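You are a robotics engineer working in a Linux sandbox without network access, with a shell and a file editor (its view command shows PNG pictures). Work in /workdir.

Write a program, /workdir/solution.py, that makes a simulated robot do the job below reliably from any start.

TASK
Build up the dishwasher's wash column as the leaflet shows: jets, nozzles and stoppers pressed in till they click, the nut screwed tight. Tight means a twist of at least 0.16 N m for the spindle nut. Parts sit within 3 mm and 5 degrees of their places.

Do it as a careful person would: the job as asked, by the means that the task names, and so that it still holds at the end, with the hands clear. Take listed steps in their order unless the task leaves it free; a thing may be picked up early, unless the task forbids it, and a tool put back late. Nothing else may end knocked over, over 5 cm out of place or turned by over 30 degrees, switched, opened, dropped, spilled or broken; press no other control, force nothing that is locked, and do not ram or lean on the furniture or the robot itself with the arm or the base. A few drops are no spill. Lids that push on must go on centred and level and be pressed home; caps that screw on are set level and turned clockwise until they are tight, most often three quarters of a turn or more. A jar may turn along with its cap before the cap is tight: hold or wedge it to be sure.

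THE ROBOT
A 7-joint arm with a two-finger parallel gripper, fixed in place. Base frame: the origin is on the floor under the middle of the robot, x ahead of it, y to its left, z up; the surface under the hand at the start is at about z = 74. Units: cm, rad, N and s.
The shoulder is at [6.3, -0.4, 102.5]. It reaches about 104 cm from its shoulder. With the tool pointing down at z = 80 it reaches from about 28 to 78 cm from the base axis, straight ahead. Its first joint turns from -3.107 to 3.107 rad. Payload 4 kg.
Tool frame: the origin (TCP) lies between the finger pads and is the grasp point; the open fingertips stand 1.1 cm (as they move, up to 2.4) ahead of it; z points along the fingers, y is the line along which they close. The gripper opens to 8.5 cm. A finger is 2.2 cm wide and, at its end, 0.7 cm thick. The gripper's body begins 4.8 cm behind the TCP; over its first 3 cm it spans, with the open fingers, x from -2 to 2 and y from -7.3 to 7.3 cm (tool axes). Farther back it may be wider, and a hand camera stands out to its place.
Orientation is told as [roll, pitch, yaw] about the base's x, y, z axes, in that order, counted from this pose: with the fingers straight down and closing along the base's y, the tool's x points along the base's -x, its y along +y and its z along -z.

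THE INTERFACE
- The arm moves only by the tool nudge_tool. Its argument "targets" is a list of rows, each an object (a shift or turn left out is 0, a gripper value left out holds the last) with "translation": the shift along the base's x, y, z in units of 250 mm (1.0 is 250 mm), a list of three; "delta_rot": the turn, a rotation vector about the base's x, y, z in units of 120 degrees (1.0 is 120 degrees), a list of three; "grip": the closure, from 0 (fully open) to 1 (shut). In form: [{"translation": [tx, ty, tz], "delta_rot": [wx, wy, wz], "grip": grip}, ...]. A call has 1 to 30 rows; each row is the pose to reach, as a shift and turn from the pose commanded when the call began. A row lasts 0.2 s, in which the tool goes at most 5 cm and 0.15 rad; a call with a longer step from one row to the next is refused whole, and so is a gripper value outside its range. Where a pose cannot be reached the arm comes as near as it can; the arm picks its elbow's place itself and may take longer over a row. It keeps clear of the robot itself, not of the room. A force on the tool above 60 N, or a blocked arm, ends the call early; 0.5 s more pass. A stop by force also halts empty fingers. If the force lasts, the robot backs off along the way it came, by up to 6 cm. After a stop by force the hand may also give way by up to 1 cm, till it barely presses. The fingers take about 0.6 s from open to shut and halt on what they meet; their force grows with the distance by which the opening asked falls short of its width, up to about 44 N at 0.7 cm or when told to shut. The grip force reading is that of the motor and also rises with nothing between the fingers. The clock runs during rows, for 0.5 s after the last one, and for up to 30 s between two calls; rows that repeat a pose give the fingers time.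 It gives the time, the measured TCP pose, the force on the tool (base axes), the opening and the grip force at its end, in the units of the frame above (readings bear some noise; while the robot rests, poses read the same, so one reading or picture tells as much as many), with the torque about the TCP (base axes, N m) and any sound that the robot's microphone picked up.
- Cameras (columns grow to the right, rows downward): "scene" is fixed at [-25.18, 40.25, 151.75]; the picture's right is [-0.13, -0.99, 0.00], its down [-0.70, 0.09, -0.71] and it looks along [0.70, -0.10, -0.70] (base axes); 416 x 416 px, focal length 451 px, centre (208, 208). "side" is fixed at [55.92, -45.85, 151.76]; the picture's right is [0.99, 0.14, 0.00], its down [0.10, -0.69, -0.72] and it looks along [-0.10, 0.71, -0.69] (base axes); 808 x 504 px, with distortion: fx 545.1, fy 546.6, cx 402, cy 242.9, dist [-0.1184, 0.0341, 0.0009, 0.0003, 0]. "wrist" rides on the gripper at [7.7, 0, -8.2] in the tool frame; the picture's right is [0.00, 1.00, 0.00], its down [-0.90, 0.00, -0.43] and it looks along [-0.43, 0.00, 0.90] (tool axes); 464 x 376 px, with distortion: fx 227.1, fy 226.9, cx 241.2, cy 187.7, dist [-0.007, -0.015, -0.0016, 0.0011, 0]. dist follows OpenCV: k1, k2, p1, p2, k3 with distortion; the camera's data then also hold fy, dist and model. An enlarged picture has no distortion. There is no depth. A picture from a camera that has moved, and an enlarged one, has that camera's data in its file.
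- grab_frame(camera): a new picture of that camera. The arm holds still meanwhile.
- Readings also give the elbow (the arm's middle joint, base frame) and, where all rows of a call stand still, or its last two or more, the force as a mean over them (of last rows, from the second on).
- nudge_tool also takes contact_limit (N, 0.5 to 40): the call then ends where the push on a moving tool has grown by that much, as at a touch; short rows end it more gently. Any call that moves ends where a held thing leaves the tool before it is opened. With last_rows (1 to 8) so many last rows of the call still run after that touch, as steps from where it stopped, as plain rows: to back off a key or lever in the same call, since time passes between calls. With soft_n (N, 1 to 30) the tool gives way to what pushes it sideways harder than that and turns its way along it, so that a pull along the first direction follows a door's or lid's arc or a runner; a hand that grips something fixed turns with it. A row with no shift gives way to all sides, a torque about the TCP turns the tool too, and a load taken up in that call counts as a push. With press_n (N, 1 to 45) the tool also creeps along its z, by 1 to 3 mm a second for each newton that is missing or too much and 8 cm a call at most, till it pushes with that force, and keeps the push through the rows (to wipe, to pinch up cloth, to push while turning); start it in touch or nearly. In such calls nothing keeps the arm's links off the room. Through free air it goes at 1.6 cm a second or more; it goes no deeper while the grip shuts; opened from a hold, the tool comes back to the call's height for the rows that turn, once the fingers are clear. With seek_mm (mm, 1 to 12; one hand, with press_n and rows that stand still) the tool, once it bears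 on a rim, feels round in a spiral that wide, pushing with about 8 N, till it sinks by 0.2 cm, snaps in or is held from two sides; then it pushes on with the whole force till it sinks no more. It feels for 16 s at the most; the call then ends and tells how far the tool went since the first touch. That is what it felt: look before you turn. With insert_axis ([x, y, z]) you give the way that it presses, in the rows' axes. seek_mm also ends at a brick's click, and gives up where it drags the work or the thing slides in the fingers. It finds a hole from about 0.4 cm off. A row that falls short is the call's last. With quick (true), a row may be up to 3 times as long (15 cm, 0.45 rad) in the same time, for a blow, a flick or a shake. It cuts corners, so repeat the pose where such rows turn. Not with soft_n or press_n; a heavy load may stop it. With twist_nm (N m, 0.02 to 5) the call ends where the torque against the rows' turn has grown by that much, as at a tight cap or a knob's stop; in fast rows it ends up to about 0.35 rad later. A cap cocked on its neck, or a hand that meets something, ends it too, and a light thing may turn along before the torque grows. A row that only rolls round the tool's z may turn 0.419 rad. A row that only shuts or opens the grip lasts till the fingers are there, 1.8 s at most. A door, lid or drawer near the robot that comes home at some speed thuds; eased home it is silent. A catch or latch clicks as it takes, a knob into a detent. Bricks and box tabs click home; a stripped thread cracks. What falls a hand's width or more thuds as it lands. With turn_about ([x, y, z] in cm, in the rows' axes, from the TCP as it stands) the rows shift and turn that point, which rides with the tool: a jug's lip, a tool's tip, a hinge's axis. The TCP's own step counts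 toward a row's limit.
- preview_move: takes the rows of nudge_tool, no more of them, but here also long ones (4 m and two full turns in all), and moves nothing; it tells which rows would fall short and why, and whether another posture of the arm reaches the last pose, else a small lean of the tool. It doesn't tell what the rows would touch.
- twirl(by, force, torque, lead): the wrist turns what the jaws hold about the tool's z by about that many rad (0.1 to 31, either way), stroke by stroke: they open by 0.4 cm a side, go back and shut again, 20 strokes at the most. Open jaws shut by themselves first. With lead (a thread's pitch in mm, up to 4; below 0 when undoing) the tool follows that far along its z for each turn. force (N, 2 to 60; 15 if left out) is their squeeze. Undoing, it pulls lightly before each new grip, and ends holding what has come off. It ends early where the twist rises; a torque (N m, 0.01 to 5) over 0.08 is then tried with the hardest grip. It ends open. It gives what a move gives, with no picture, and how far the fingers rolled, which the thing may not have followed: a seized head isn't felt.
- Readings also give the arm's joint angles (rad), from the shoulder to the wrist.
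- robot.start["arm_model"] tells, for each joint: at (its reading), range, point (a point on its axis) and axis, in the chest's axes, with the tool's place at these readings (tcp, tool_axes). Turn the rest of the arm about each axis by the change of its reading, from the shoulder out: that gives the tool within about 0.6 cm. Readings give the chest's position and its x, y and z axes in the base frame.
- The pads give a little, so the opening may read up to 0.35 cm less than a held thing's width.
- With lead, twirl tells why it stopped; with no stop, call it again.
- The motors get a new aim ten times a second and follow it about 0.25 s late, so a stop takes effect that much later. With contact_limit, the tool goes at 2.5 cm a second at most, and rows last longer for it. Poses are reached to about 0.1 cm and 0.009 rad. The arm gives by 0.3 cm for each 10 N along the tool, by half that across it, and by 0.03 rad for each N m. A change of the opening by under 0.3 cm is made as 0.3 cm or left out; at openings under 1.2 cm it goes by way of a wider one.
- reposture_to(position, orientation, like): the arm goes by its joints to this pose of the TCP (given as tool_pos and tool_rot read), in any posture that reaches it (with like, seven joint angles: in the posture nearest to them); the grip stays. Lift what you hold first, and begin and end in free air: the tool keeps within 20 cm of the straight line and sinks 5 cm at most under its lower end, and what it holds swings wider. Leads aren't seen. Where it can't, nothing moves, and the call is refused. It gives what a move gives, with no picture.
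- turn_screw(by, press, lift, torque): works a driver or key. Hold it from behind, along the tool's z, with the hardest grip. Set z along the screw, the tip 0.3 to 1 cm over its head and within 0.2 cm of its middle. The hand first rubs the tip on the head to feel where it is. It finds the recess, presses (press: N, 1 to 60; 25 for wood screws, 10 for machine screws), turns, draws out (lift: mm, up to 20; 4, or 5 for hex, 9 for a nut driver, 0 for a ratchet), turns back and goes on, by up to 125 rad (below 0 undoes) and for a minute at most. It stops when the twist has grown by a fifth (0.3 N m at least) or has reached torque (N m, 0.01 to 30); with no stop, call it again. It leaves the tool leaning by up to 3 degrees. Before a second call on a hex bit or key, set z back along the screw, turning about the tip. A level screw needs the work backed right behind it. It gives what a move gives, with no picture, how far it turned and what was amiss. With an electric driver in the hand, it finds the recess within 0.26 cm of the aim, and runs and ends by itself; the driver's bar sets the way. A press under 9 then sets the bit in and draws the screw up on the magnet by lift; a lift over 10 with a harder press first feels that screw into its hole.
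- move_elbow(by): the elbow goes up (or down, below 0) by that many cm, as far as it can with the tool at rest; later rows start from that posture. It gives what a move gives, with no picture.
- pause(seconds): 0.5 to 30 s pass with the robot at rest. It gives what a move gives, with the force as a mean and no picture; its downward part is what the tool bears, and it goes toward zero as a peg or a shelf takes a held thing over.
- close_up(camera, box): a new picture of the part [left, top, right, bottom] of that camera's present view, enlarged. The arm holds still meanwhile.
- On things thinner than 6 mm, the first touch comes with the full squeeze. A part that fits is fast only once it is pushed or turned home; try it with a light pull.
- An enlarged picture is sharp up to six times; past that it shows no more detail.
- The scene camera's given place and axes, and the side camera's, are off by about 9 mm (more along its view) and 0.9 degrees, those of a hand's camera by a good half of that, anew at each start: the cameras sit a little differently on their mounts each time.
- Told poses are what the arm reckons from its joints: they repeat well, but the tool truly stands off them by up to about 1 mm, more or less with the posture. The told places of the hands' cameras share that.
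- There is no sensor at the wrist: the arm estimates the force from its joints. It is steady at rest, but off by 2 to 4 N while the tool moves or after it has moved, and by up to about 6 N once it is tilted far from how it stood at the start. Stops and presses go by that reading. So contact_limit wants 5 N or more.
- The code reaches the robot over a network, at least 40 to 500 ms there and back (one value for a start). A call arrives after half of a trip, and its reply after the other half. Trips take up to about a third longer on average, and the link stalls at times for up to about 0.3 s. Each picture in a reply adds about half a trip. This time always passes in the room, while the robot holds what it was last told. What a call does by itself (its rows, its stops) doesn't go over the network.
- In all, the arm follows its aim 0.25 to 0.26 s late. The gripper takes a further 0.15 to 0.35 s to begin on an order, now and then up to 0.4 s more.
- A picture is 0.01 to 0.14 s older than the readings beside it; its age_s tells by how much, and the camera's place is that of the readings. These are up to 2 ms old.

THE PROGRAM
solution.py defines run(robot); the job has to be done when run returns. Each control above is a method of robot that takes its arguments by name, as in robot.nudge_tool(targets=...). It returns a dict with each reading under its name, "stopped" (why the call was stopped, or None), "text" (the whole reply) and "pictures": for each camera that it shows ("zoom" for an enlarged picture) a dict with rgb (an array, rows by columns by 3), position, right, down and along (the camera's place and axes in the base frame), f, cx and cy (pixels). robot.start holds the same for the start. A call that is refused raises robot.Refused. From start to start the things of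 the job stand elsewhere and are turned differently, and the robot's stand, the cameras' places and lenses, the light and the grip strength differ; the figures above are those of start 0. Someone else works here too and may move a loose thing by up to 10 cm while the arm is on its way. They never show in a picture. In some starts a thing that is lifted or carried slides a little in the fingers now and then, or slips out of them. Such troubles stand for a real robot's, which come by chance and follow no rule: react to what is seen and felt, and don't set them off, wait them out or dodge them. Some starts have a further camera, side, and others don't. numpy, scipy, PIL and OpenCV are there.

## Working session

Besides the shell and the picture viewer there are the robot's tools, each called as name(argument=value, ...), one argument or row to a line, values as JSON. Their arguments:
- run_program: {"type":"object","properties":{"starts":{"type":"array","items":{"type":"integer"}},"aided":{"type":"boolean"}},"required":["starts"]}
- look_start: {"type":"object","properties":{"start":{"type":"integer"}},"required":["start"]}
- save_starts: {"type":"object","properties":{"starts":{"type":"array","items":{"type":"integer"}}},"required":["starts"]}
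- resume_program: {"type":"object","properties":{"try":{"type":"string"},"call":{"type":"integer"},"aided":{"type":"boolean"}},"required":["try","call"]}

Start 0 reads:
t: 0.0
tool_pos: [44.42, 31.33, 104.91]
tool_rot: [0.0, -0.002, 0.002]
force: [0.0, 0.0, 0.0]
ft_torque: [0.0, 0.0, 0.0]
width: 8.5
grip_force: 0.0
joint angles: [0.663, 0.454, -0.028, 1.26, 0.012, 1.428, 2.452]
elbow: [20.81, 10.9, 140.3]
chest position: [0.01, 0.01, 102.48]
chest axes: [[1.0, 0.0004, 0.0], [-0.0004, 1.0, 0.0], [0.0, 0.0, 1.0]]
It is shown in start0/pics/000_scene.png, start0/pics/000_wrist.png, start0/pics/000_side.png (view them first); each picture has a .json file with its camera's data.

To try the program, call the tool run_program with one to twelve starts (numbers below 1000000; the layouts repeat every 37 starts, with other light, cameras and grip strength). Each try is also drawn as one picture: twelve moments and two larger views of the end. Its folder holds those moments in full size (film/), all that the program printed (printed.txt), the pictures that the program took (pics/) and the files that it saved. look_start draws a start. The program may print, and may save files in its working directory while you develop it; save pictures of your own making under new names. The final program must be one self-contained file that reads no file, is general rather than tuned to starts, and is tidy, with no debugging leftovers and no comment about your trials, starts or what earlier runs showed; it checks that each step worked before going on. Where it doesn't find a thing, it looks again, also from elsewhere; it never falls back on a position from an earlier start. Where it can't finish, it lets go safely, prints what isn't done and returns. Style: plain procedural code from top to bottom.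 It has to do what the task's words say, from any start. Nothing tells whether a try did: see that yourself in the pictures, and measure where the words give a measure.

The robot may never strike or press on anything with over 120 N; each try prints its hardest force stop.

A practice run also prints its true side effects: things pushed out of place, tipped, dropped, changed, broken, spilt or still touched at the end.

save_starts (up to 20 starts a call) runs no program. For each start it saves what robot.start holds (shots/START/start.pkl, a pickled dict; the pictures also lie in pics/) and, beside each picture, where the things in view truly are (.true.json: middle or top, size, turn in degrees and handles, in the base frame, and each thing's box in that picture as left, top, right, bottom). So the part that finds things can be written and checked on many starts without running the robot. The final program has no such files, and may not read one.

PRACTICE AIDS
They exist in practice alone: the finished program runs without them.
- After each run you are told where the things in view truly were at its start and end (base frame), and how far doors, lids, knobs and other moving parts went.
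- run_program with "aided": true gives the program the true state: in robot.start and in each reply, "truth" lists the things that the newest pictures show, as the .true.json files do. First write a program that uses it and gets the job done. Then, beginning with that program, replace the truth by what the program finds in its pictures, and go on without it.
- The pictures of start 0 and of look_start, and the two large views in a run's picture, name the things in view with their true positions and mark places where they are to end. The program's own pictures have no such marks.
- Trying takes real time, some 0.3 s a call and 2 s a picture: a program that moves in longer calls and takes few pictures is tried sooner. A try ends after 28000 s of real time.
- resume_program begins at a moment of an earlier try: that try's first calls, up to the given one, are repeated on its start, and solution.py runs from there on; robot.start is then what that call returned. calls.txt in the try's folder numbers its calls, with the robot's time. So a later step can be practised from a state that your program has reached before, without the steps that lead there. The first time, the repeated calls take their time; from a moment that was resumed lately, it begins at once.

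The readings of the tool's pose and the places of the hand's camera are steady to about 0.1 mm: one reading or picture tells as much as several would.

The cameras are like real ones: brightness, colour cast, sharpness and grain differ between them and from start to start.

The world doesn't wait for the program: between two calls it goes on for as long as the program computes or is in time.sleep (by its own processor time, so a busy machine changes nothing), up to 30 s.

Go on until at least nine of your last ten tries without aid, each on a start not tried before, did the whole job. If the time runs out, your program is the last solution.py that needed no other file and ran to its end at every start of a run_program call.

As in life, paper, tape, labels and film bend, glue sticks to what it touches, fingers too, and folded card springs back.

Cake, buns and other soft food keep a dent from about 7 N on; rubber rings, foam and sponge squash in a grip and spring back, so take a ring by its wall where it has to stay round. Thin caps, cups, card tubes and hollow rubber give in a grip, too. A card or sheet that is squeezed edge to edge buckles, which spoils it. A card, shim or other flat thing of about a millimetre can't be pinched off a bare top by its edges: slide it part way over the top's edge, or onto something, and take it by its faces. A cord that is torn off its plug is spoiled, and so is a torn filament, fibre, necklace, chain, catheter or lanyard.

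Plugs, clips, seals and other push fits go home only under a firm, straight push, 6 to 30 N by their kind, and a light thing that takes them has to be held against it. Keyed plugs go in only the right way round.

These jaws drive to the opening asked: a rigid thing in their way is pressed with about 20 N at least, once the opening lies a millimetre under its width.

```bash
cd /workdir; ls -laR . | head -50; for f in start0/pics/*.json; do echo $f; cat $f; echo; done; nproc; free -g; python3 -c "import cv2, scipy, numpy; print(cv2.__version__, scipy.__version__, numpy.__version__)"; pip list 2>/dev/null
```

```text
.:
total 16
drwxr-xr-x  4 agent agent 4096 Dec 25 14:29 .
drwxr-xr-x 22 root  root  4096 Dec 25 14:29 ..
drwxr-xr-x  2 agent agent 4096 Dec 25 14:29 pics
drwxr-xr-x  3 agent agent 4096 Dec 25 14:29 start0

./pics:
total 8
drwxr-xr-x 2 agent agent 4096 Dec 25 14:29 .
drwxr-xr-x 4 agent agent 4096 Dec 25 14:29 ..

./start0:
total 12
drwxr-xr-x 3 agent agent 4096 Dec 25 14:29 .
drwxr-xr-x 4 agent agent 4096 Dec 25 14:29 ..
drwxr-xr-x 2 agent agent 4096 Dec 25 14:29 pics

./start0/pics:
total 1212
drwxr-xr-x 2 agent agent   4096 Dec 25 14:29 .
drwxr-xr-x 3 agent agent   4096 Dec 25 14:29 ..
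-rw-r--r-- 1 agent agent    195 Jan  1  1970 000_scene.json
-rw-r--r-- 1 agent agent 313719 Jan  1  1970 000_scene.png
-rw-r--r-- 1 agent agent    273 Jan  1  1970 000_side.json
-rw-r--r-- 1 agent agent 639718 Jan  1  1970 000_side.png
-rw-r--r-- 1 agent agent    271 Jan  1  1970 000_wrist.json
-rw-r--r-- 1 agent agent 261694 Jan  1  1970 000_wrist.png
start0/pics/000_scene.json
{"position": [-25.18, 40.25, 151.75], "right": [-0.1341, -0.991, 0.0], "down": [-0.6979, 0.0944, -0.71], "along": [0.7035, -0.0952, -0.7043], "f": 451.2, "cx": 208.0, "cy": 208.0, "age_s": 0.034}
start0/pics/000_side.json
{"position": [55.92, -45.85, 151.76], "right": [0.9899, 0.1421, 0.0], "down": [0.0984, -0.6852, -0.7217], "along": [-0.1026, 0.7144, -0.6922], "f": 545.1, "cx": 402.0, "cy": 242.9, "fy": 546.6, "dist": [-0.1184, 0.0341, 0.0009, 0.0003, 0], "model": "radial", "age_s": 0.02}
start0/pics/000_wrist.json
{"position": [36.75, 31.37, 113.09], "right": [-0.0004, 1.0, 0.0013], "down": [0.9023, -0.0001, 0.4311], "along": [0.4311, 0.0014, -0.9023], "f": 227.1, "cx": 241.2, "cy": 187.7, "fy": 226.9, "dist": [-0.007, -0.015, -0.0016, 0.0011, 0], "model": "radial", "age_s": 0.03}
2
               total        used        free      shared  buff/cache   available
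Mem:               3           0           3           0           0           3
Swap:              0           0           0
4.12.0 1.16.1 2.3.5
```

View /workdir/start0/pics/000_scene.png

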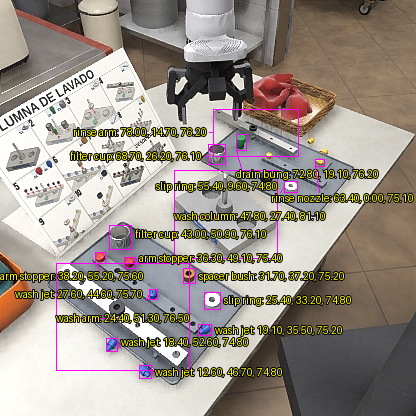

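View /workdir/start0/pics/000_wrist.png

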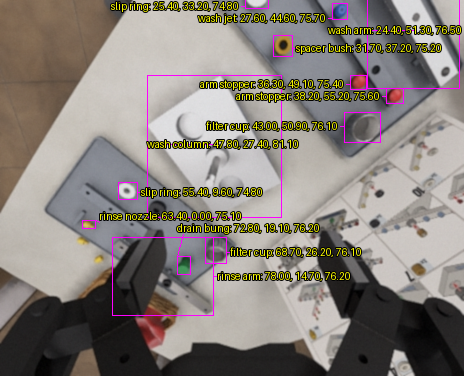

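View /workdir/start0/pics/000_side.png

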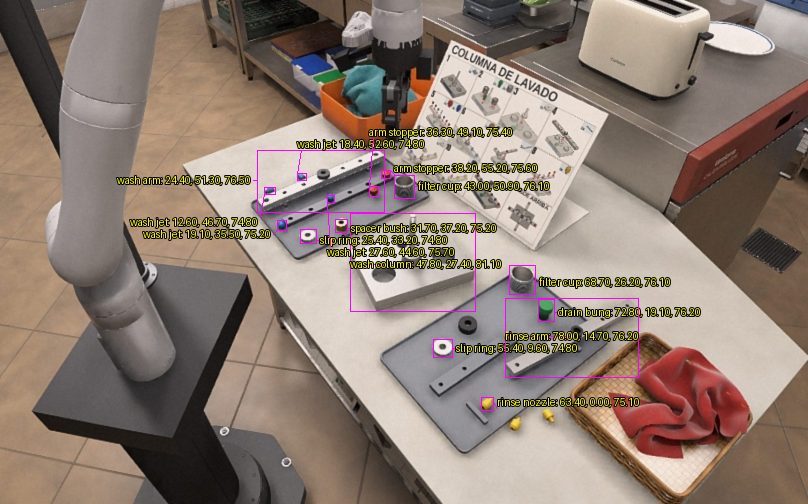

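save_starts(
  starts=[0,1,2,3,4,5,6,7,8,9,10,11,12,13,14,15,16,17,18,19],
)

```text
shots/0: start.pkl, pics/000_scene.true.json, pics/000_wrist.true.json, pics/000_side.true.json
shots/1: start.pkl, pics/000_scene.true.json, pics/000_wrist.true.json, pics/000_side.true.json
shots/2: start.pkl, pics/000_scene.true.json, pics/000_wrist.true.json, pics/000_side.true.json
shots/3: start.pkl, pics/000_scene.true.json, pics/000_wrist.true.json, pics/000_side.true.json
shots/4: start.pkl, pics/000_scene.true.json, pics/000_wrist.true.json, pics/000_side.true.json
shots/5: start.pkl, pics/000_scene.true.json, pics/000_wrist.true.json, pics/000_side.true.json
shots/6: start.pkl, pics/000_scene.true.json, pics/000_wrist.true.json, pics/000_side.true.json
shots/7: start.pkl, pics/000_scene.true.json, pics/000_wrist.true.json, pics/000_side.true.json
shots/8: start.pkl, pics/000_scene.true.json, pics/000_wrist.true.json, pics/000_side.true.json
shots/9: start.pkl, pics/000_scene.true.json, pics/000_wrist.true.json, pics/000_side.true.json
shots/10: start.pkl, pics/000_scene.true.json, pics/000_wrist.true.json, pics/000_side.true.json
shots/11: start.pkl, pics/000_scene.true.json, pics/000_wrist.true.json, pics/000_side.true.json
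shots/12: start.pkl, pics/000_scene.true.json, pics/000_wrist.true.json, pics/000_side.true.json
shots/13: start.pkl, pics/000_scene.true.json, pics/000_wrist.true.json, pics/000_side.true.json
shots/14: start.pkl, pics/000_scene.true.json, pics/000_wrist.true.json, pics/000_side.true.json
shots/15: start.pkl, pics/000_scene.true.json, pics/000_wrist.true.json, pics/000_side.true.json
shots/16: start.pkl, pics/000_scene.true.json, pics/000_wrist.true.json, pics/000_side.true.json
shots/17: start.pkl, pics/000_scene.true.json, pics/000_wrist.true.json, pics/000_side.true.json
shots/18: start.pkl, pics/000_scene.true.json, pics/000_wrist.true.json, pics/000_side.true.json
shots/19: start.pkl, pics/000_scene.true.json, pics/000_wrist.true.json, pics/000_side.true.json
```

```bash
cd /workdir; ls -R shots | head -40; ls pics | head; cat shots/0/pics/*side*.true.json 2>/dev/null | head -100
```

```text
shots:
0
1
10
11
12
13
14
15
16
17
18
19
2
3
4
5
6
7
8
9

shots/0:
pics
start.pkl

shots/0/pics:
000_scene.json
000_scene.png
000_scene.true.json
000_side.json
000_side.png
000_side.true.json
000_wrist.json
000_wrist.png
000_wrist.true.json

shots/1:
pics
start.pkl
{"time_s": 0.0, "things": [{"name": "wash column", "centre": [47.8, 27.4, 81.1], "size": [20.0, 14.0, 14.3], "yaw": -149.0, "tilt": 0, "foot_top_z": [74.0, 88.3], "box": [350, 213, 475, 311]}, {"name": "filter cup", "centre": [43.0, 50.9, 76.1], "size": [4.3, 4.3, 3.4], "yaw": -135.0, "tilt": 0, "foot_top_z": [74.4, 77.8], "box": [394, 175, 414, 198]}, {"name": "filter cup", "centre": [68.7, 26.2, 76.1], "size": [4.3, 4.3, 3.4], "yaw": 156.0, "tilt": 0, "foot_top_z": [74.4, 77.8], "box": [509, 265, 535, 294]}, {"name": "drain bung", "centre": [72.8, 19.1, 76.2], "size": [2.6, 2.6, 3.6], "yaw": -45.0, "tilt": 0, "foot_top_z":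 [74.4, 78.0], "box": [538, 299, 554, 321]}, {"name": "slip ring", "centre": [25.4, 33.2, 74.8], "size": [3.2, 3.0, 0.8], "yaw": -45.0, "tilt": 0, "foot_top_z": [74.4, 75.2], "box": [300, 229, 316, 243]}, {"name": "slip ring", "centre": [55.4, 9.6, 74.8], "size": [3.2, 3.0, 0.8], "yaw": 82.0, "tilt": 0, "foot_top_z": [74.4, 75.2], "box": [433, 339, 452, 357]}, {"name": "spacer bush", "centre": [31.7, 37.2, 75.2], "size": [2.4, 2.3, 1.6], "yaw": 13.0, "tilt": 0, "foot_top_z": [74.4, 76.0], "box": [335, 219, 347, 232]}, {"name": "wash arm", "centre": [24.4, 51.3, 76.5], "size": [32.0, 3.0, 2.6], "yaw": 45.0, "tilt": 0, "foot_top_z": [75.2, 77.8], "box": [257, 150, 384, 212]}, {"name": "rinse arm", "centre": [78.0, 14.7, 76.2], "size": [29.0, 2.2, 2.0], "yaw": -142.0, "tilt": 2, "foot_top_z": [74.7, 77.7], "box": [505, 298, 638, 377]}, {"name": "wash jet", "centre": [12.6, 46.7, 74.8], "size": [1.6, 1.6, 2.2], "yaw": 125.0, "tilt": 90, "foot_top_z": [73.9, 75.7], "box": [264, 187, 275, 194]}, {"name": "wash jet", "centre": [19.1, 35.5, 75.2], "size": [1.6, 1.6, 2.2], "yaw": 27.0, "tilt": 90, "foot_top_z": [74.3, 76.1], "box": [277, 220, 286, 230]}, {"name": "wash jet", "centre": [27.6, 44.6, 75.7], "size": [1.6, 1.6, 2.2], "yaw": -45.0, "tilt": 0, "foot_top_z": [74.6, 76.8], "box": [327, 195, 334, 203]}, {"name": "wash jet", "centre": [18.4, 52.6, 74.8], "size": [1.6, 1.6, 2.2], "yaw": -125.0, "tilt": 90, "foot_top_z": [74.0, 75.6], "box": [297, 173, 306, 180]}, {"name": "arm stopper", "centre": [36.3, 49.1, 75.4], "size": [2.0, 2.0, 2.1], "yaw": 53.0, "tilt": 0, "foot_top_z": [74.4, 76.5], "box": [369, 186, 378, 196]}, {"name": "arm stopper", "centre": [38.2, 55.2, 75.6], "size": [2.0, 2.0, 2.1], "yaw": -45.0, "tilt": 0, "foot_top_z": [74.6, 76.7], "box": [381, 170, 390, 178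]}, {"name": "rinse nozzle", "centre": [63.4, 0.0, 75.1], "size": [1.4, 1.4, 2.2], "yaw": 143.0, "tilt": 90, "foot_top_z": [74.3, 75.9], "box": [481, 397, 493, 410]}]}
```

```bash
cd /workdir; python3 - <<'E'
import pickle, json, glob
import numpy as np
s=pickle.load(open('shots/0/start.pkl','rb'))
for k,v in s.items():
    if k!='pictures': print(k, v)
for k,v in s['pictures'].items():
    print(k,{a:(b if a!='rgb' else b.shape) for a,b in v.items()})
import cv2
for cam in ['scene','side']:
  for part in range(2):
    ims=[]
    for i in range(part*10,part*10+10):
        s=pickle.load(open(f'shots/{i}/start.pkl','rb'))
        p=s['pictures'].get(cam)
        print(i,cam,None if p is None else (p['rgb'].shape,p['position'],p['f']), s['tool_pos'])
E
python3 - <<'E'
import cv2,numpy as np
for part in range(2):
    ims=[cv2.resize(cv2.imread(f'/workdir/shots/{i}/pics/000_scene.png'),(416,416)) for i in range(part*12,min(20,part*12+12))]
    while len(ims)%4: ims.append(ims[0]*0)
    cv2.imwrite(f'/workdir/m_scene{part}.png',np.vstack([np.hstack(ims[j:j+4]) for j in range(0,len(ims),4)]))
E
```

```text
stopped None
text t: 0.0
tool_pos: [44.42, 31.33, 104.91]
tool_rot: [0.0, -0.002, 0.002]
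force: [0.0, 0.0, 0.0]
ft_torque: [0.0, 0.0, 0.0]
width: 8.5
grip_force: 0.0
joint angles: [0.663, 0.454, -0.028, 1.26, 0.012, 1.428, 2.452]
elbow: [20.81, 10.9, 140.3]
chest position: [0.01, 0.01, 102.48]
chest axes: [[1.0, 0.0004, 0.0], [-0.0004, 1.0, 0.0], [0.0, 0.0, 1.0]]
t 0.0
tool_pos [44.42, 31.33, 104.91]
tool_rot [0.0, -0.002, 0.002]
force [0.0, 0.0, 0.0]
ft_torque [0.0, 0.0, 0.0]
width 8.5
grip_force 0.0
joint angles [0.663, 0.454, -0.028, 1.26, 0.012, 1.428, 2.452]
elbow [20.81, 10.9, 140.3]
chest position [0.01, 0.01, 102.48]
chest axes [[1.0, 0.0004, 0.0], [-0.0004, 1.0, 0.0], [0.0, 0.0, 1.0]]
arm_model {'at': [0.66375, 0.45379, -0.0281, 1.25978, 0.01274, 1.42698, 2.45166], 'range': [[-3.05433, 3.05433], [-2.19911, 2.19911], [-3.05433, 3.05433], [0.03491, 2.53073], [-3.05433, 3.05433], [-2.04204, 2.04204], [-3.05433, 3.05433]], 'point': [[6.0, 0.0, -12.84], [6.33, -0.42, 0.0], [13.99, 4.76, 18.91], [20.85, 10.93, 37.83], [36.34, 24.57, 34.87], [44.41, 31.26, 33.37], [44.42, 31.29, 16.62]], 'axis': [[0.0, 0.0, 1.0], [-0.6161, 0.7876, 0.0], [-0.3453, -0.2701, -0.8988], [-0.6358, 0.7718, 0.0123], [-0.7629, -0.6307, 0.142], [-0.6372, 0.7707, -0.0002], [-0.0012, -0.0007, 1.0]], 'slides': [False, False, False, False, False, False, False], 'tcp': [44.44, 31.3, 2.42], 'tool_axes': [[-1.0, -0.0009, -0.0012], [-0.0009, 1.0, 0.0007], [0.0012, 0.0007, -1.0]]}
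scene {'position': array([-25.18,  40.25, 151.75]), 'right': array([-0.1341, -0.991 ,  0.    ]), 'down': array([-0.6979,  0.0944, -0.71  ]), 'along': array([ 0.7035, -0.0952, -0.7043]), 'f': 451.2, 'cx': 208.0, 'cy': 208.0, 'age_s': 0.034, 'rgb': (416, 416, 3)}
wrist {'position': array([ 36.75,  31.37, 113.09]), 'right': array([-4.0e-04,  1.0e+00,  1.3e-03]), 'down': array([ 9.023e-01, -1.000e-04,  4.311e-01]), 'along': array([ 0.4311,  0.0014, -0.9023]), 'f': 227.1, 'cx': 241.2, 'cy': 187.7, 'fy': 226.9, 'dist': array([-0.007 , -0.015 , -0.0016,  0.0011,  0.    ]), 'model': 'radial', 'age_s': 0.03, 'rgb': (376, 464, 3)}
side {'position': array([ 55.92, -45.85, 151.76]), 'right': array([0.9899, 0.1421, 0.    ]), 'down': array([ 0.0984, -0.6852, -0.7217]), 'along': array([-0.1026,  0.7144, -0.6922]), 'f': 545.1, 'cx': 402.0, 'cy': 242.9, 'fy': 546.6, 'dist': array([-0.1184,  0.0341,  0.0009,  0.0003,  0.    ]), 'model': 'radial', 'age_s': 0.02, 'rgb': (504, 808, 3)}
0 scene ((416, 416, 3), array([-25.18,  40.25, 151.75]), 451.2) [44.42, 31.33, 104.91]
1 scene ((416, 416, 3), array([ 57.9 , -74.29, 175.49]), 527.1) [22.12, 37.87, 109.73]
2 scene ((416, 416, 3), array([ 51.29, -17.92, 165.94]), 430.6) [30.41, 41.7, 99.83]
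3 scene ((416, 416, 3), array([ 76.99, -51.88, 188.7 ]), 571.5) [44.01, -13.25, 109.16]
4 scene ((416, 416, 3), array([ 70.78, -43.8 , 184.49]), 561.4) [25.18, 38.49, 103.4]
5 scene ((416, 416, 3), array([ 55.54, -54.5 , 186.32]), 550.5) [25.03, 41.27, 101.76]
6 scene ((416, 416, 3), array([-50.6 ,  44.88, 170.07]), 555.4) [45.38, 27.33, 104.13]
7 scene ((416, 416, 3), array([-17.03,  54.76, 150.64]), 437.2) [42.72, 11.09, 106.11]
8 scene ((416, 416, 3), array([-61.31,  58.06, 157.52]), 571.5) [21.59, 40.58, 107.46]
9 scene ((416, 416, 3), array([-32.  ,  56.91, 145.22]), 437.4) [54.34, -0.21, 100.56]
10 scene ((416, 416, 3), array([-17.77,  61.72, 137.89]), 455.1) [51.57, 16.44, 99.69]
11 scene ((416, 416, 3), array([-15.12,  54.7 , 157.18]), 445.5) [45.28, 8.06, 109.33]
12 scene ((416, 416, 3), array([ 67.08, -80.91, 156.86]), 528.4) [25.36, 38.49, 103.11]
13 scene ((416, 416, 3), array([ 67.42, -52.2 , 190.29]), 571.5) [29.56, 35.23, 102.27]
14 scene ((416, 416, 3), array([-61.22,  52.3 , 167.64]), 571.5) [25.03, 38.55, 106.14]
15 scene ((416, 416, 3), array([ 59.44, -50.74, 188.72]), 552.6) [18.35, 42.14, 104.64]
16 scene ((416, 416, 3), array([-17.46,  34.2 , 164.37]), 479.3) [55.32, -7.85, 99.17]
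17 scene ((416, 416, 3), array([ 47.37, -40.85, 186.56]), 571.5) [6.43, 45.54, 101.38]
18 scene ((416, 416, 3), array([-19.43,  62.94, 153.39]), 423.4) [42.61, 17.24, 102.25]
19 scene ((416, 416, 3), array([  2.85,  40.73, 147.37]), 451.8) [43.96, -31.9, 105.03]
0 side ((504, 808, 3), array([ 55.92, -45.85, 151.76]), 545.1) [44.42, 31.33, 104.91]
1 side ((504, 808, 3), array([110.75,  63.42, 194.47]), 626.0) [22.12, 37.87, 109.73]
2 side ((504, 808, 3), array([ 95.01, -60.66, 158.28]), 626.0) [30.41, 41.7, 99.83]
3 side ((504, 808, 3), array([-19.66,  53.98, 148.16]), 499.3) [44.01, -13.25, 109.16]
4 side ((504, 808, 3), array([ 78.49,  75.18, 165.58]), 591.3) [25.18, 38.49, 103.4]
5 side ((504, 808, 3), array([ 68.16,  86.56, 157.56]), 478.8) [25.03, 41.27, 101.76]
6 side ((504, 808, 3), array([ 83.26, -56.45, 170.03]), 626.0) [45.38, 27.33, 104.13]
7 side ((504, 808, 3), array([ 71.97, -36.06, 144.12]), 495.4) [42.72, 11.09, 106.11]
8 side ((504, 808, 3), array([ 50.08, -29.24, 156.25]), 584.5) [21.59, 40.58, 107.46]
9 side ((504, 808, 3), array([ 91.89,  25.42, 167.04]), 468.3) [54.34, -0.21, 100.56]
10 side ((504, 808, 3), array([ 46.69, -52.2 , 137.93]), 620.5) [51.57, 16.44, 99.69]
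11 side ((504, 808, 3), array([ 76.39, -23.4 , 157.16]), 500.0) [45.28, 8.06, 109.33]
12 side ((504, 808, 3), array([ 41.35,   6.19, 184.11]), 580.5) [25.36, 38.49, 103.11]
13 side ((504, 808, 3), array([-28.95,  29.25, 144.51]), 575.7) [29.56, 35.23, 102.27]
14 side ((504, 808, 3), array([ 57.1 , -46.38, 139.87]), 573.1) [25.03, 38.55, 106.14]
15 side ((504, 808, 3), array([ 50.31,  82.64, 161.73]), 487.3) [18.35, 42.14, 104.64]
16 side ((504, 808, 3), array([ 91.31, -24.04, 140.36]), 512.3) [55.32, -7.85, 99.17]
17 side ((504, 808, 3), array([102.64,  77.78, 186.82]), 626.0) [6.43, 45.54, 101.38]
18 side ((504, 808, 3), array([ 38.56, -36.62, 153.42]), 581.3) [42.61, 17.24, 102.25]
19 side ((504, 808, 3), array([ -5.58, -84.16, 147.41]), 534.6) [43.96, -31.9, 105.03]
```

View /workdir/m_scene0.png

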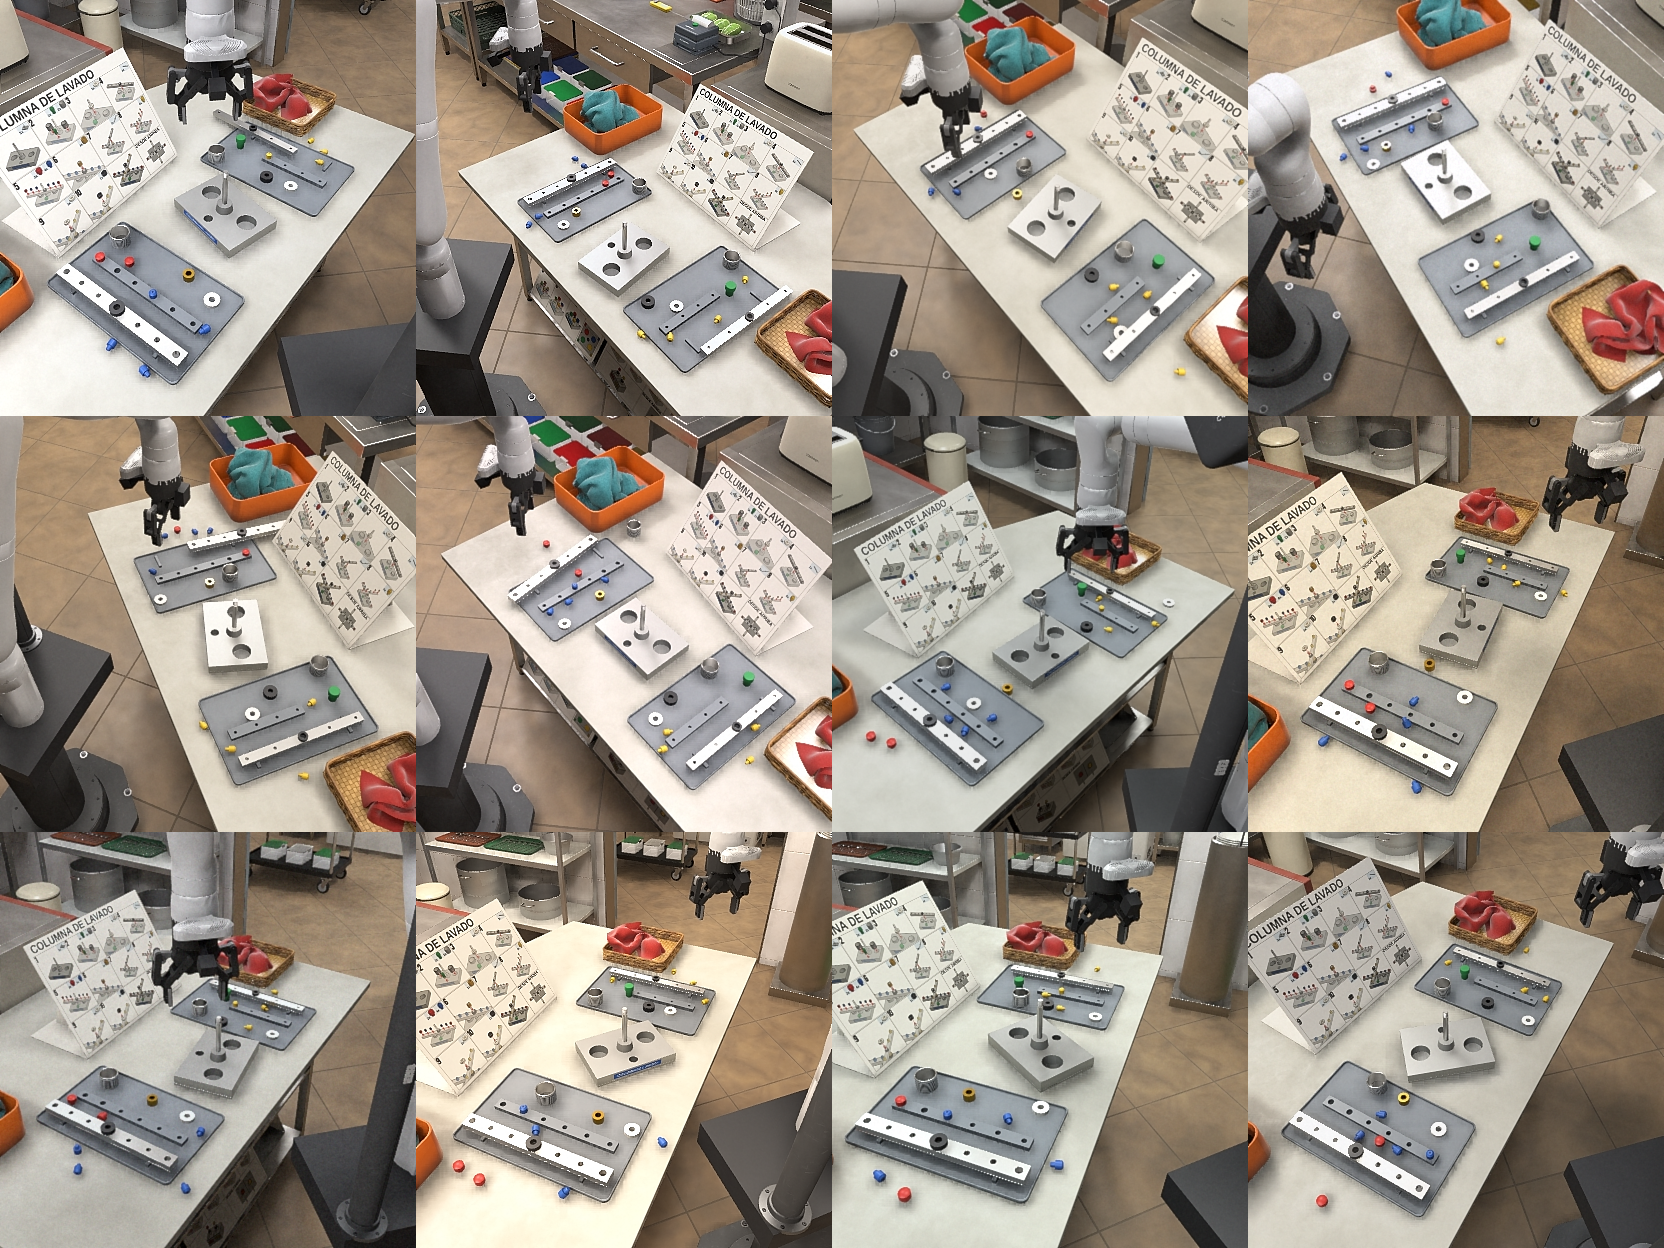

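```bash
cd /workdir; cat > solution.py <<'E'
import numpy as np, cv2
def sv(n,p): cv2.imwrite(n+'.png', p['rgb'][:,:,::-1])
def run(robot):
    r=robot.close_up(camera='side', box=[400,35,615,255]); print(r['text']); print({k:(v if k!='rgb' else v.shape) for k,v in r['pictures']['zoom'].items()})
    r=robot.close_up(camera='side', box=[400,50,520,170])
    r=robot.close_up(camera='side', box=[490,80,610,200])
    r=robot.close_up(camera='side', box=[400,110,520,230])
    r=robot.close_up(camera='side', box=[480,130,600,250])
    r=robot.close_up(camera='side', box=[250,140,430,270])
    r=robot.close_up(camera='side', box=[380,260,650,460])
    r=robot.close_up(camera='side', box=[340,200,490,320])
    r=robot.close_up(camera='wrist', box=[280,110,464,330])
    print({k:(v if k!='rgb' else v.shape) for k,v in r['pictures']['zoom'].items()})
    r=robot.nudge_tool(targets=[{"translation":[0,0,0.1]}]); print(r['text']); print(r.keys(), r['pictures'].keys())
    for t in r.get('truth',[]) : print(t)
    print(robot.start.get('truth'))
E
```

```text
(no output)
```

run_program(
  starts=[0],
  aided=true,
)

```text
start 0: the program ran to its end; ended at 4 s after 10 calls; force stops 0; side effects: none; picture: runs/002_start0/film.png
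truly, at the start (base frame, cm): wash column middle [47.8, 27.4, 81.1], turned -149.0 degrees; filter cup middle [43.0, 50.9, 76.1], turned -135.0 degrees; filter cup middle [68.7, 26.2, 76.1], turned 156.0 degrees; drain bung middle [72.8, 19.1, 76.2], turned -45.0 degrees; slip ring middle [25.4, 33.2, 74.8], turned -45.0 degrees; slip ring middle [55.4, 9.6, 74.8], turned 82.0 degrees; spacer bush middle [31.7, 37.2, 75.2], turned 13.0 degrees; wash arm middle [24.4, 51.3, 76.5], turned 45.0 degrees; rinse arm middle [78.0, 14.7, 76.2], turned -142.0 degrees; wash jet middle [12.6, 46.7, 74.8], turned 125.0 degrees; wash jet middle [19.1, 35.5, 75.2], turned 27.0 degrees; wash jet middle [27.6, 44.6, 75.7], turned -45.0 degrees; wash jet middle [18.4, 52.6, 74.8], turned -125.0 degrees; arm stopper middle [36.3, 49.1, 75.4], turned 53.0 degrees; arm stopper middle [38.2, 55.2, 75.6], turned -45.0 degrees; rinse nozzle middle [63.4, 0.0, 75.1], turned 143.0 degrees
truly, at the end (base frame, cm): wash column middle [47.8, 27.4, 81.1], turned -149.0 degrees; filter cup middle [43.0, 50.9, 76.1], turned -135.0 degrees; filter cup middle [68.7, 26.2, 76.1], turned 156.0 degrees; drain bung middle [72.8, 19.1, 76.2], turned -45.0 degrees; slip ring middle [25.4, 33.2, 74.8], turned -45.0 degrees; slip ring middle [55.4, 9.6, 74.8], turned 82.0 degrees; spacer bush middle [31.7, 37.2, 75.2], turned 13.0 degrees; wash arm middle [24.4, 51.3, 76.5], turned 45.0 degrees; rinse arm middle [78.0, 14.7, 76.2], turned -142.0 degrees; wash jet middle [12.6, 46.7, 74.8], turned 125.0 degrees; wash jet middle [19.1, 35.5, 75.2], turned 27.0 degrees; wash jet middle [27.6, 44.6, 75.7], turned -45.0 degrees; wash jet middle [18.4, 52.6, 74.8], turned -125.0 degrees; arm stopper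 middle [36.3, 49.1, 75.4], turned 53.0 degrees; arm stopper middle [38.2, 55.2, 75.6], turned -45.0 degrees; rinse nozzle middle [63.4, 0.0, 75.1], turned 143.0 degrees
 'arm stopper', 'centre': [36.3, 49.1, 75.4], 'size': [2.0, 2.0, 2.1], 'yaw': 53.0, 'tilt': 0, 'foot_top_z': [74.4, 76.5]}
{'name': 'arm stopper', 'centre': [38.2, 55.2, 75.6], 'size': [2.0, 2.0, 2.1], 'yaw': -45.0, 'tilt': 0, 'foot_top_z': [74.6, 76.7]}
{'name': 'rinse nozzle', 'centre': [63.4, 0.0, 75.1], 'size': [1.4, 1.4, 2.2], 'yaw': 143.0, 'tilt': 90, 'foot_top_z': [74.3, 75.9]}
[{'name': 'wash column', 'centre': [47.8, 27.4, 81.1], 'size': [20.0, 14.0, 14.3], 'yaw': -149.0, 'tilt': 0, 'foot_top_z': [74.0, 88.3]}, {'name': 'filter cup', 'centre': [43.0, 50.9, 76.1], 'size': [4.3, 4.3, 3.4], 'yaw': -135.0, 'tilt': 0, 'foot_top_z': [74.4, 77.8]}, {'name': 'filter cup', 'centre': [68.7, 26.2, 76.1], 'size': [4.3, 4.3, 3.4], 'yaw': 156.0, 'tilt': 0, 'foot_top_z': [74.4, 77.8]}, {'name': 'drain bung', 'centre': [72.8, 19.1, 76.2], 'size': [2.6, 2.6, 3.6], 'yaw': -45.0, 'tilt': 0, 'foot_top_z': [74.4, 78.0]}, {'name': 'slip ring', 'centre': [25.4, 33.2, 74.8], 'size': [3.2, 3.0, 0.8], 'yaw': -45.0, 'tilt': 0, 'foot_top_z': [74.4, 75.2]}, {'name': 'slip ring', 'centre': [55.4, 9.6, 74.8], 'size': [3.2, 3.0, 0.8], 'yaw': 82.0, 'tilt': 0, 'foot_top_z': [74.4, 75.2]}, {'name': 'spacer bush', 'centre': [31.7, 37.2, 75.2], 'size': [2.4, 2.3, 1.6], 'yaw': 13.0, 'tilt': 0, 'foot_top_z': [74.4, 76.0]}, {'name': 'wash arm', 'centre': [24.4, 51.3, 76.5], 'size': [32.0, 3.0, 2.6], 'yaw': 45.0, 'tilt': 0, 'foot_top_z': [75.2, 77.8]}, {'name': 'rinse arm', 'centre': [78.0, 14.7, 76.2], 'size': [29.0, 2.2, 2.0], 'yaw': -142.0, 'tilt': 2, 'foot_top_z': [74.7, 77.7]}, {'name': 'wash jet', 'centre': [12.6, 46.7, 74.8], 'size':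 [1.6, 1.6, 2.2], 'yaw': 125.0, 'tilt': 90, 'foot_top_z': [73.9, 75.7]}, {'name': 'wash jet', 'centre': [19.1, 35.5, 75.2], 'size': [1.6, 1.6, 2.2], 'yaw': 27.0, 'tilt': 90, 'foot_top_z': [74.3, 76.1]}, {'name': 'wash jet', 'centre': [27.6, 44.6, 75.7], 'size': [1.6, 1.6, 2.2], 'yaw': -45.0, 'tilt': 0, 'foot_top_z': [74.6, 76.8]}, {'name': 'wash jet', 'centre': [18.4, 52.6, 74.8], 'size': [1.6, 1.6, 2.2], 'yaw': -125.0, 'tilt': 90, 'foot_top_z': [74.0, 75.6]}, {'name': 'arm stopper', 'centre': [36.3, 49.1, 75.4], 'size': [2.0, 2.0, 2.1], 'yaw': 53.0, 'tilt': 0, 'foot_top_z': [74.4, 76.5]}, {'name': 'arm stopper', 'centre': [38.2, 55.2, 75.6], 'size': [2.0, 2.0, 2.1], 'yaw': -45.0, 'tilt': 0, 'foot_top_z': [74.6, 76.7]}, {'name': 'rinse nozzle', 'centre': [63.4, 0.0, 75.1], 'size': [1.4, 1.4, 2.2], 'yaw': 143.0, 'tilt': 90, 'foot_top_z': [74.3, 75.9]}]
```

```bash
cd /workdir; ls -R runs | head -60; head -c 3000 runs/002_start0/printed.txt; cat runs/002_start0/calls.txt
```

```text
runs:
002_start0

runs/002_start0:
calls.txt
film
film.png
pics
printed.txt
solution.py

runs/002_start0/film:
00_0s.png
01_0s.png
02_0s.png
03_0s.png
04_0s.png
05_0s.png
06_4s.png
07_4s.png
08_4s.png
09_4s.png
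10_4s.png
11_4s.png

runs/002_start0/pics:
000_scene.json
000_scene.png
000_side.json
000_side.png
000_wrist.json
000_wrist.png
001_zoom.json
001_zoom.png
002_zoom.json
002_zoom.png
003_zoom.json
003_zoom.png
004_zoom.json
004_zoom.png
005_zoom.json
005_zoom.png
006_zoom.json
006_zoom.png
007_zoom.json
007_zoom.png
008_zoom.json
008_zoom.png
009_zoom.json
009_zoom.png
2.23 times; it has an f, cx and cy of its own
{'position': array([ 55.92, -45.85, 151.76]), 'right': array([0.9899, 0.1421, 0.    ]), 'down': array([ 0.0984, -0.6852, -0.7217]), 'along': array([-0.1026,  0.7144, -0.6922]), 'f': 1215.7, 'cx': 160.2, 'cy': 479.3, 'age_s': 0.049, 'rgb': (507, 808, 3)}
{'position': array([ 36.77,  31.35, 113.09]), 'right': array([-5.0e-04,  1.0e+00,  1.3e-03]), 'down': array([ 9.023e-01, -1.000e-04,  4.311e-01]), 'along': array([ 0.4311,  0.0014, -0.9023]), 'f': 377.6, 'cx': 15.3, 'cy': 131.7, 'age_s': 0.052, 'rgb': (380, 464, 3)}
t: 3.5
tool_pos: [44.46, 31.3, 107.38]
tool_rot: [0.002, -0.002, 0.002]
force: [1.0, 0.3, -0.4]
ft_torque: [-0.18, 0.08, -0.16]
width: 8.5
grip_force: 0.0
joint angles: [0.661, 0.447, -0.033, 1.192, 0.014, 1.501, 2.45]
elbow: [20.69, 10.71, 140.4]
joints allow a turn about the tool's z of: [6.283, -0.698]
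chest position: [0.01, 0.01, 102.48]
chest axes: [[1.0, 0.0, -0.0001], [0.0, 1.0, 0.0], [0.0001, 0.0, 1.0]]
dict_keys(['stopped', 'text', 't', 'tool_pos', 'tool_rot', 'force', 'ft_torque', 'width', 'grip_force', 'joint angles', 'elbow', "joints allow a turn about the tool's z of", 'chest position', 'chest axes', 'truth', 'pictures']) dict_keys([])
{'name': 'wash column', 'centre': [47.8, 27.4, 81.1], 'size': [20.0, 14.0, 14.3], 'yaw': -149.0, 'tilt': 0, 'foot_top_z': [74.0, 88.3]}
{'name': 'filter cup', 'centre': [43.0, 50.9, 76.1], 'size': [4.3, 4.3, 3.4], 'yaw': -135.0, 'tilt': 0, 'foot_top_z': [74.4, 77.8]}
{'name': 'filter cup', 'centre': [68.7, 26.2, 76.1], 'size': [4.3, 4.3, 3.4], 'yaw': 156.0, 'tilt': 0, 'foot_top_z': [74.4, 77.8]}
{'name': 'drain bung', 'centre': [72.8, 19.1, 76.2], 'size': [2.6, 2.6, 3.6], 'yaw': -45.0, 'tilt': 0, 'foot_top_z': [74.4, 78.0]}
{'name': 'slip ring', 'centre': [25.4, 33.2, 74.8], 'size': [3.2, 3.0, 0.8], 'yaw': -45.0, 'tilt': 0, 'foot_top_z': [74.4, 75.2]}
{'name': 'slip ring', 'centre': [55.4, 9.6, 74.8], 'size': [3.2, 3.0, 0.8], 'yaw': 82.0, 'tilt': 0, 'foot_top_z': [74.4, 75.2]}
{'name': 'spacer bush', 'centre': [31.7, 37.2, 75.2], 'size': [2.4, 2.3, 1.6], 'yaw': 13.0, 'tilt': 0, 'foot_top_z': [74.4, 76.0]}
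{'name': 'wash arm', 'centre': [24.4, 51.3, 76.5], 'size': [32.0, 3.0, 2.6], 'yaw': 45.0, 'tilt': 0, 'foot_top_z': [75.2, 77.8]}
{'name': 'rinse arm', 'centre': [78.0, 14.7, 76.2], 'size': [29.0, 2.2, 2.0], 'yaw': -142.0, 'tilt': 2, 'foot_top_z': [74.7, 77.7]}
{'name': 'wash jet', 'centre': [12.6, 46.7, 74.8], 'size': [1.6, 1.6, 2.2], 'yaw': 125.0, 'tilt': 90, 'foot_top_z': [73.9, 75.7]}
{'name': 'wash jet', 'centre': [19.1, 35.5, 75.2], 'size': [1.6, 1.6, 2.2], 'yaw': 27.0, 'tilt': 90, 'foot_top_z': [74.3, 76.1]}
{'name': 'wash jet', 'centre': [27.6, 44.6, 75.7], 'size': [1.6, 1.6, 2.2], 'yaw': -45.0, 'tilt': 0, 'foot_top_z': [74.6, 76.8]}
{'name': 'wash jet', 'centre': [18.4, 52.6, 74.8], 'size': [1.6, 1.6, 2.2], 'yaw': -125.0, 'tilt': 90, 'foot_top_z': [74.0, 75.6]}
{'name': 'arm stopper', 'centre': [36.3, 49.1, 75.4], 'size': [2.0, 2.0, 2.1]1 0.1 s close_up
2 0.4 s close_up
3 0.7 s close_up
4 1.0 s close_up
5 1.3 s close_up
6 1.6 s close_up
7 1.9 s close_up
8 2.2 s close_up
9 2.5 s close_up
10 3.5 s nudge_tool
```

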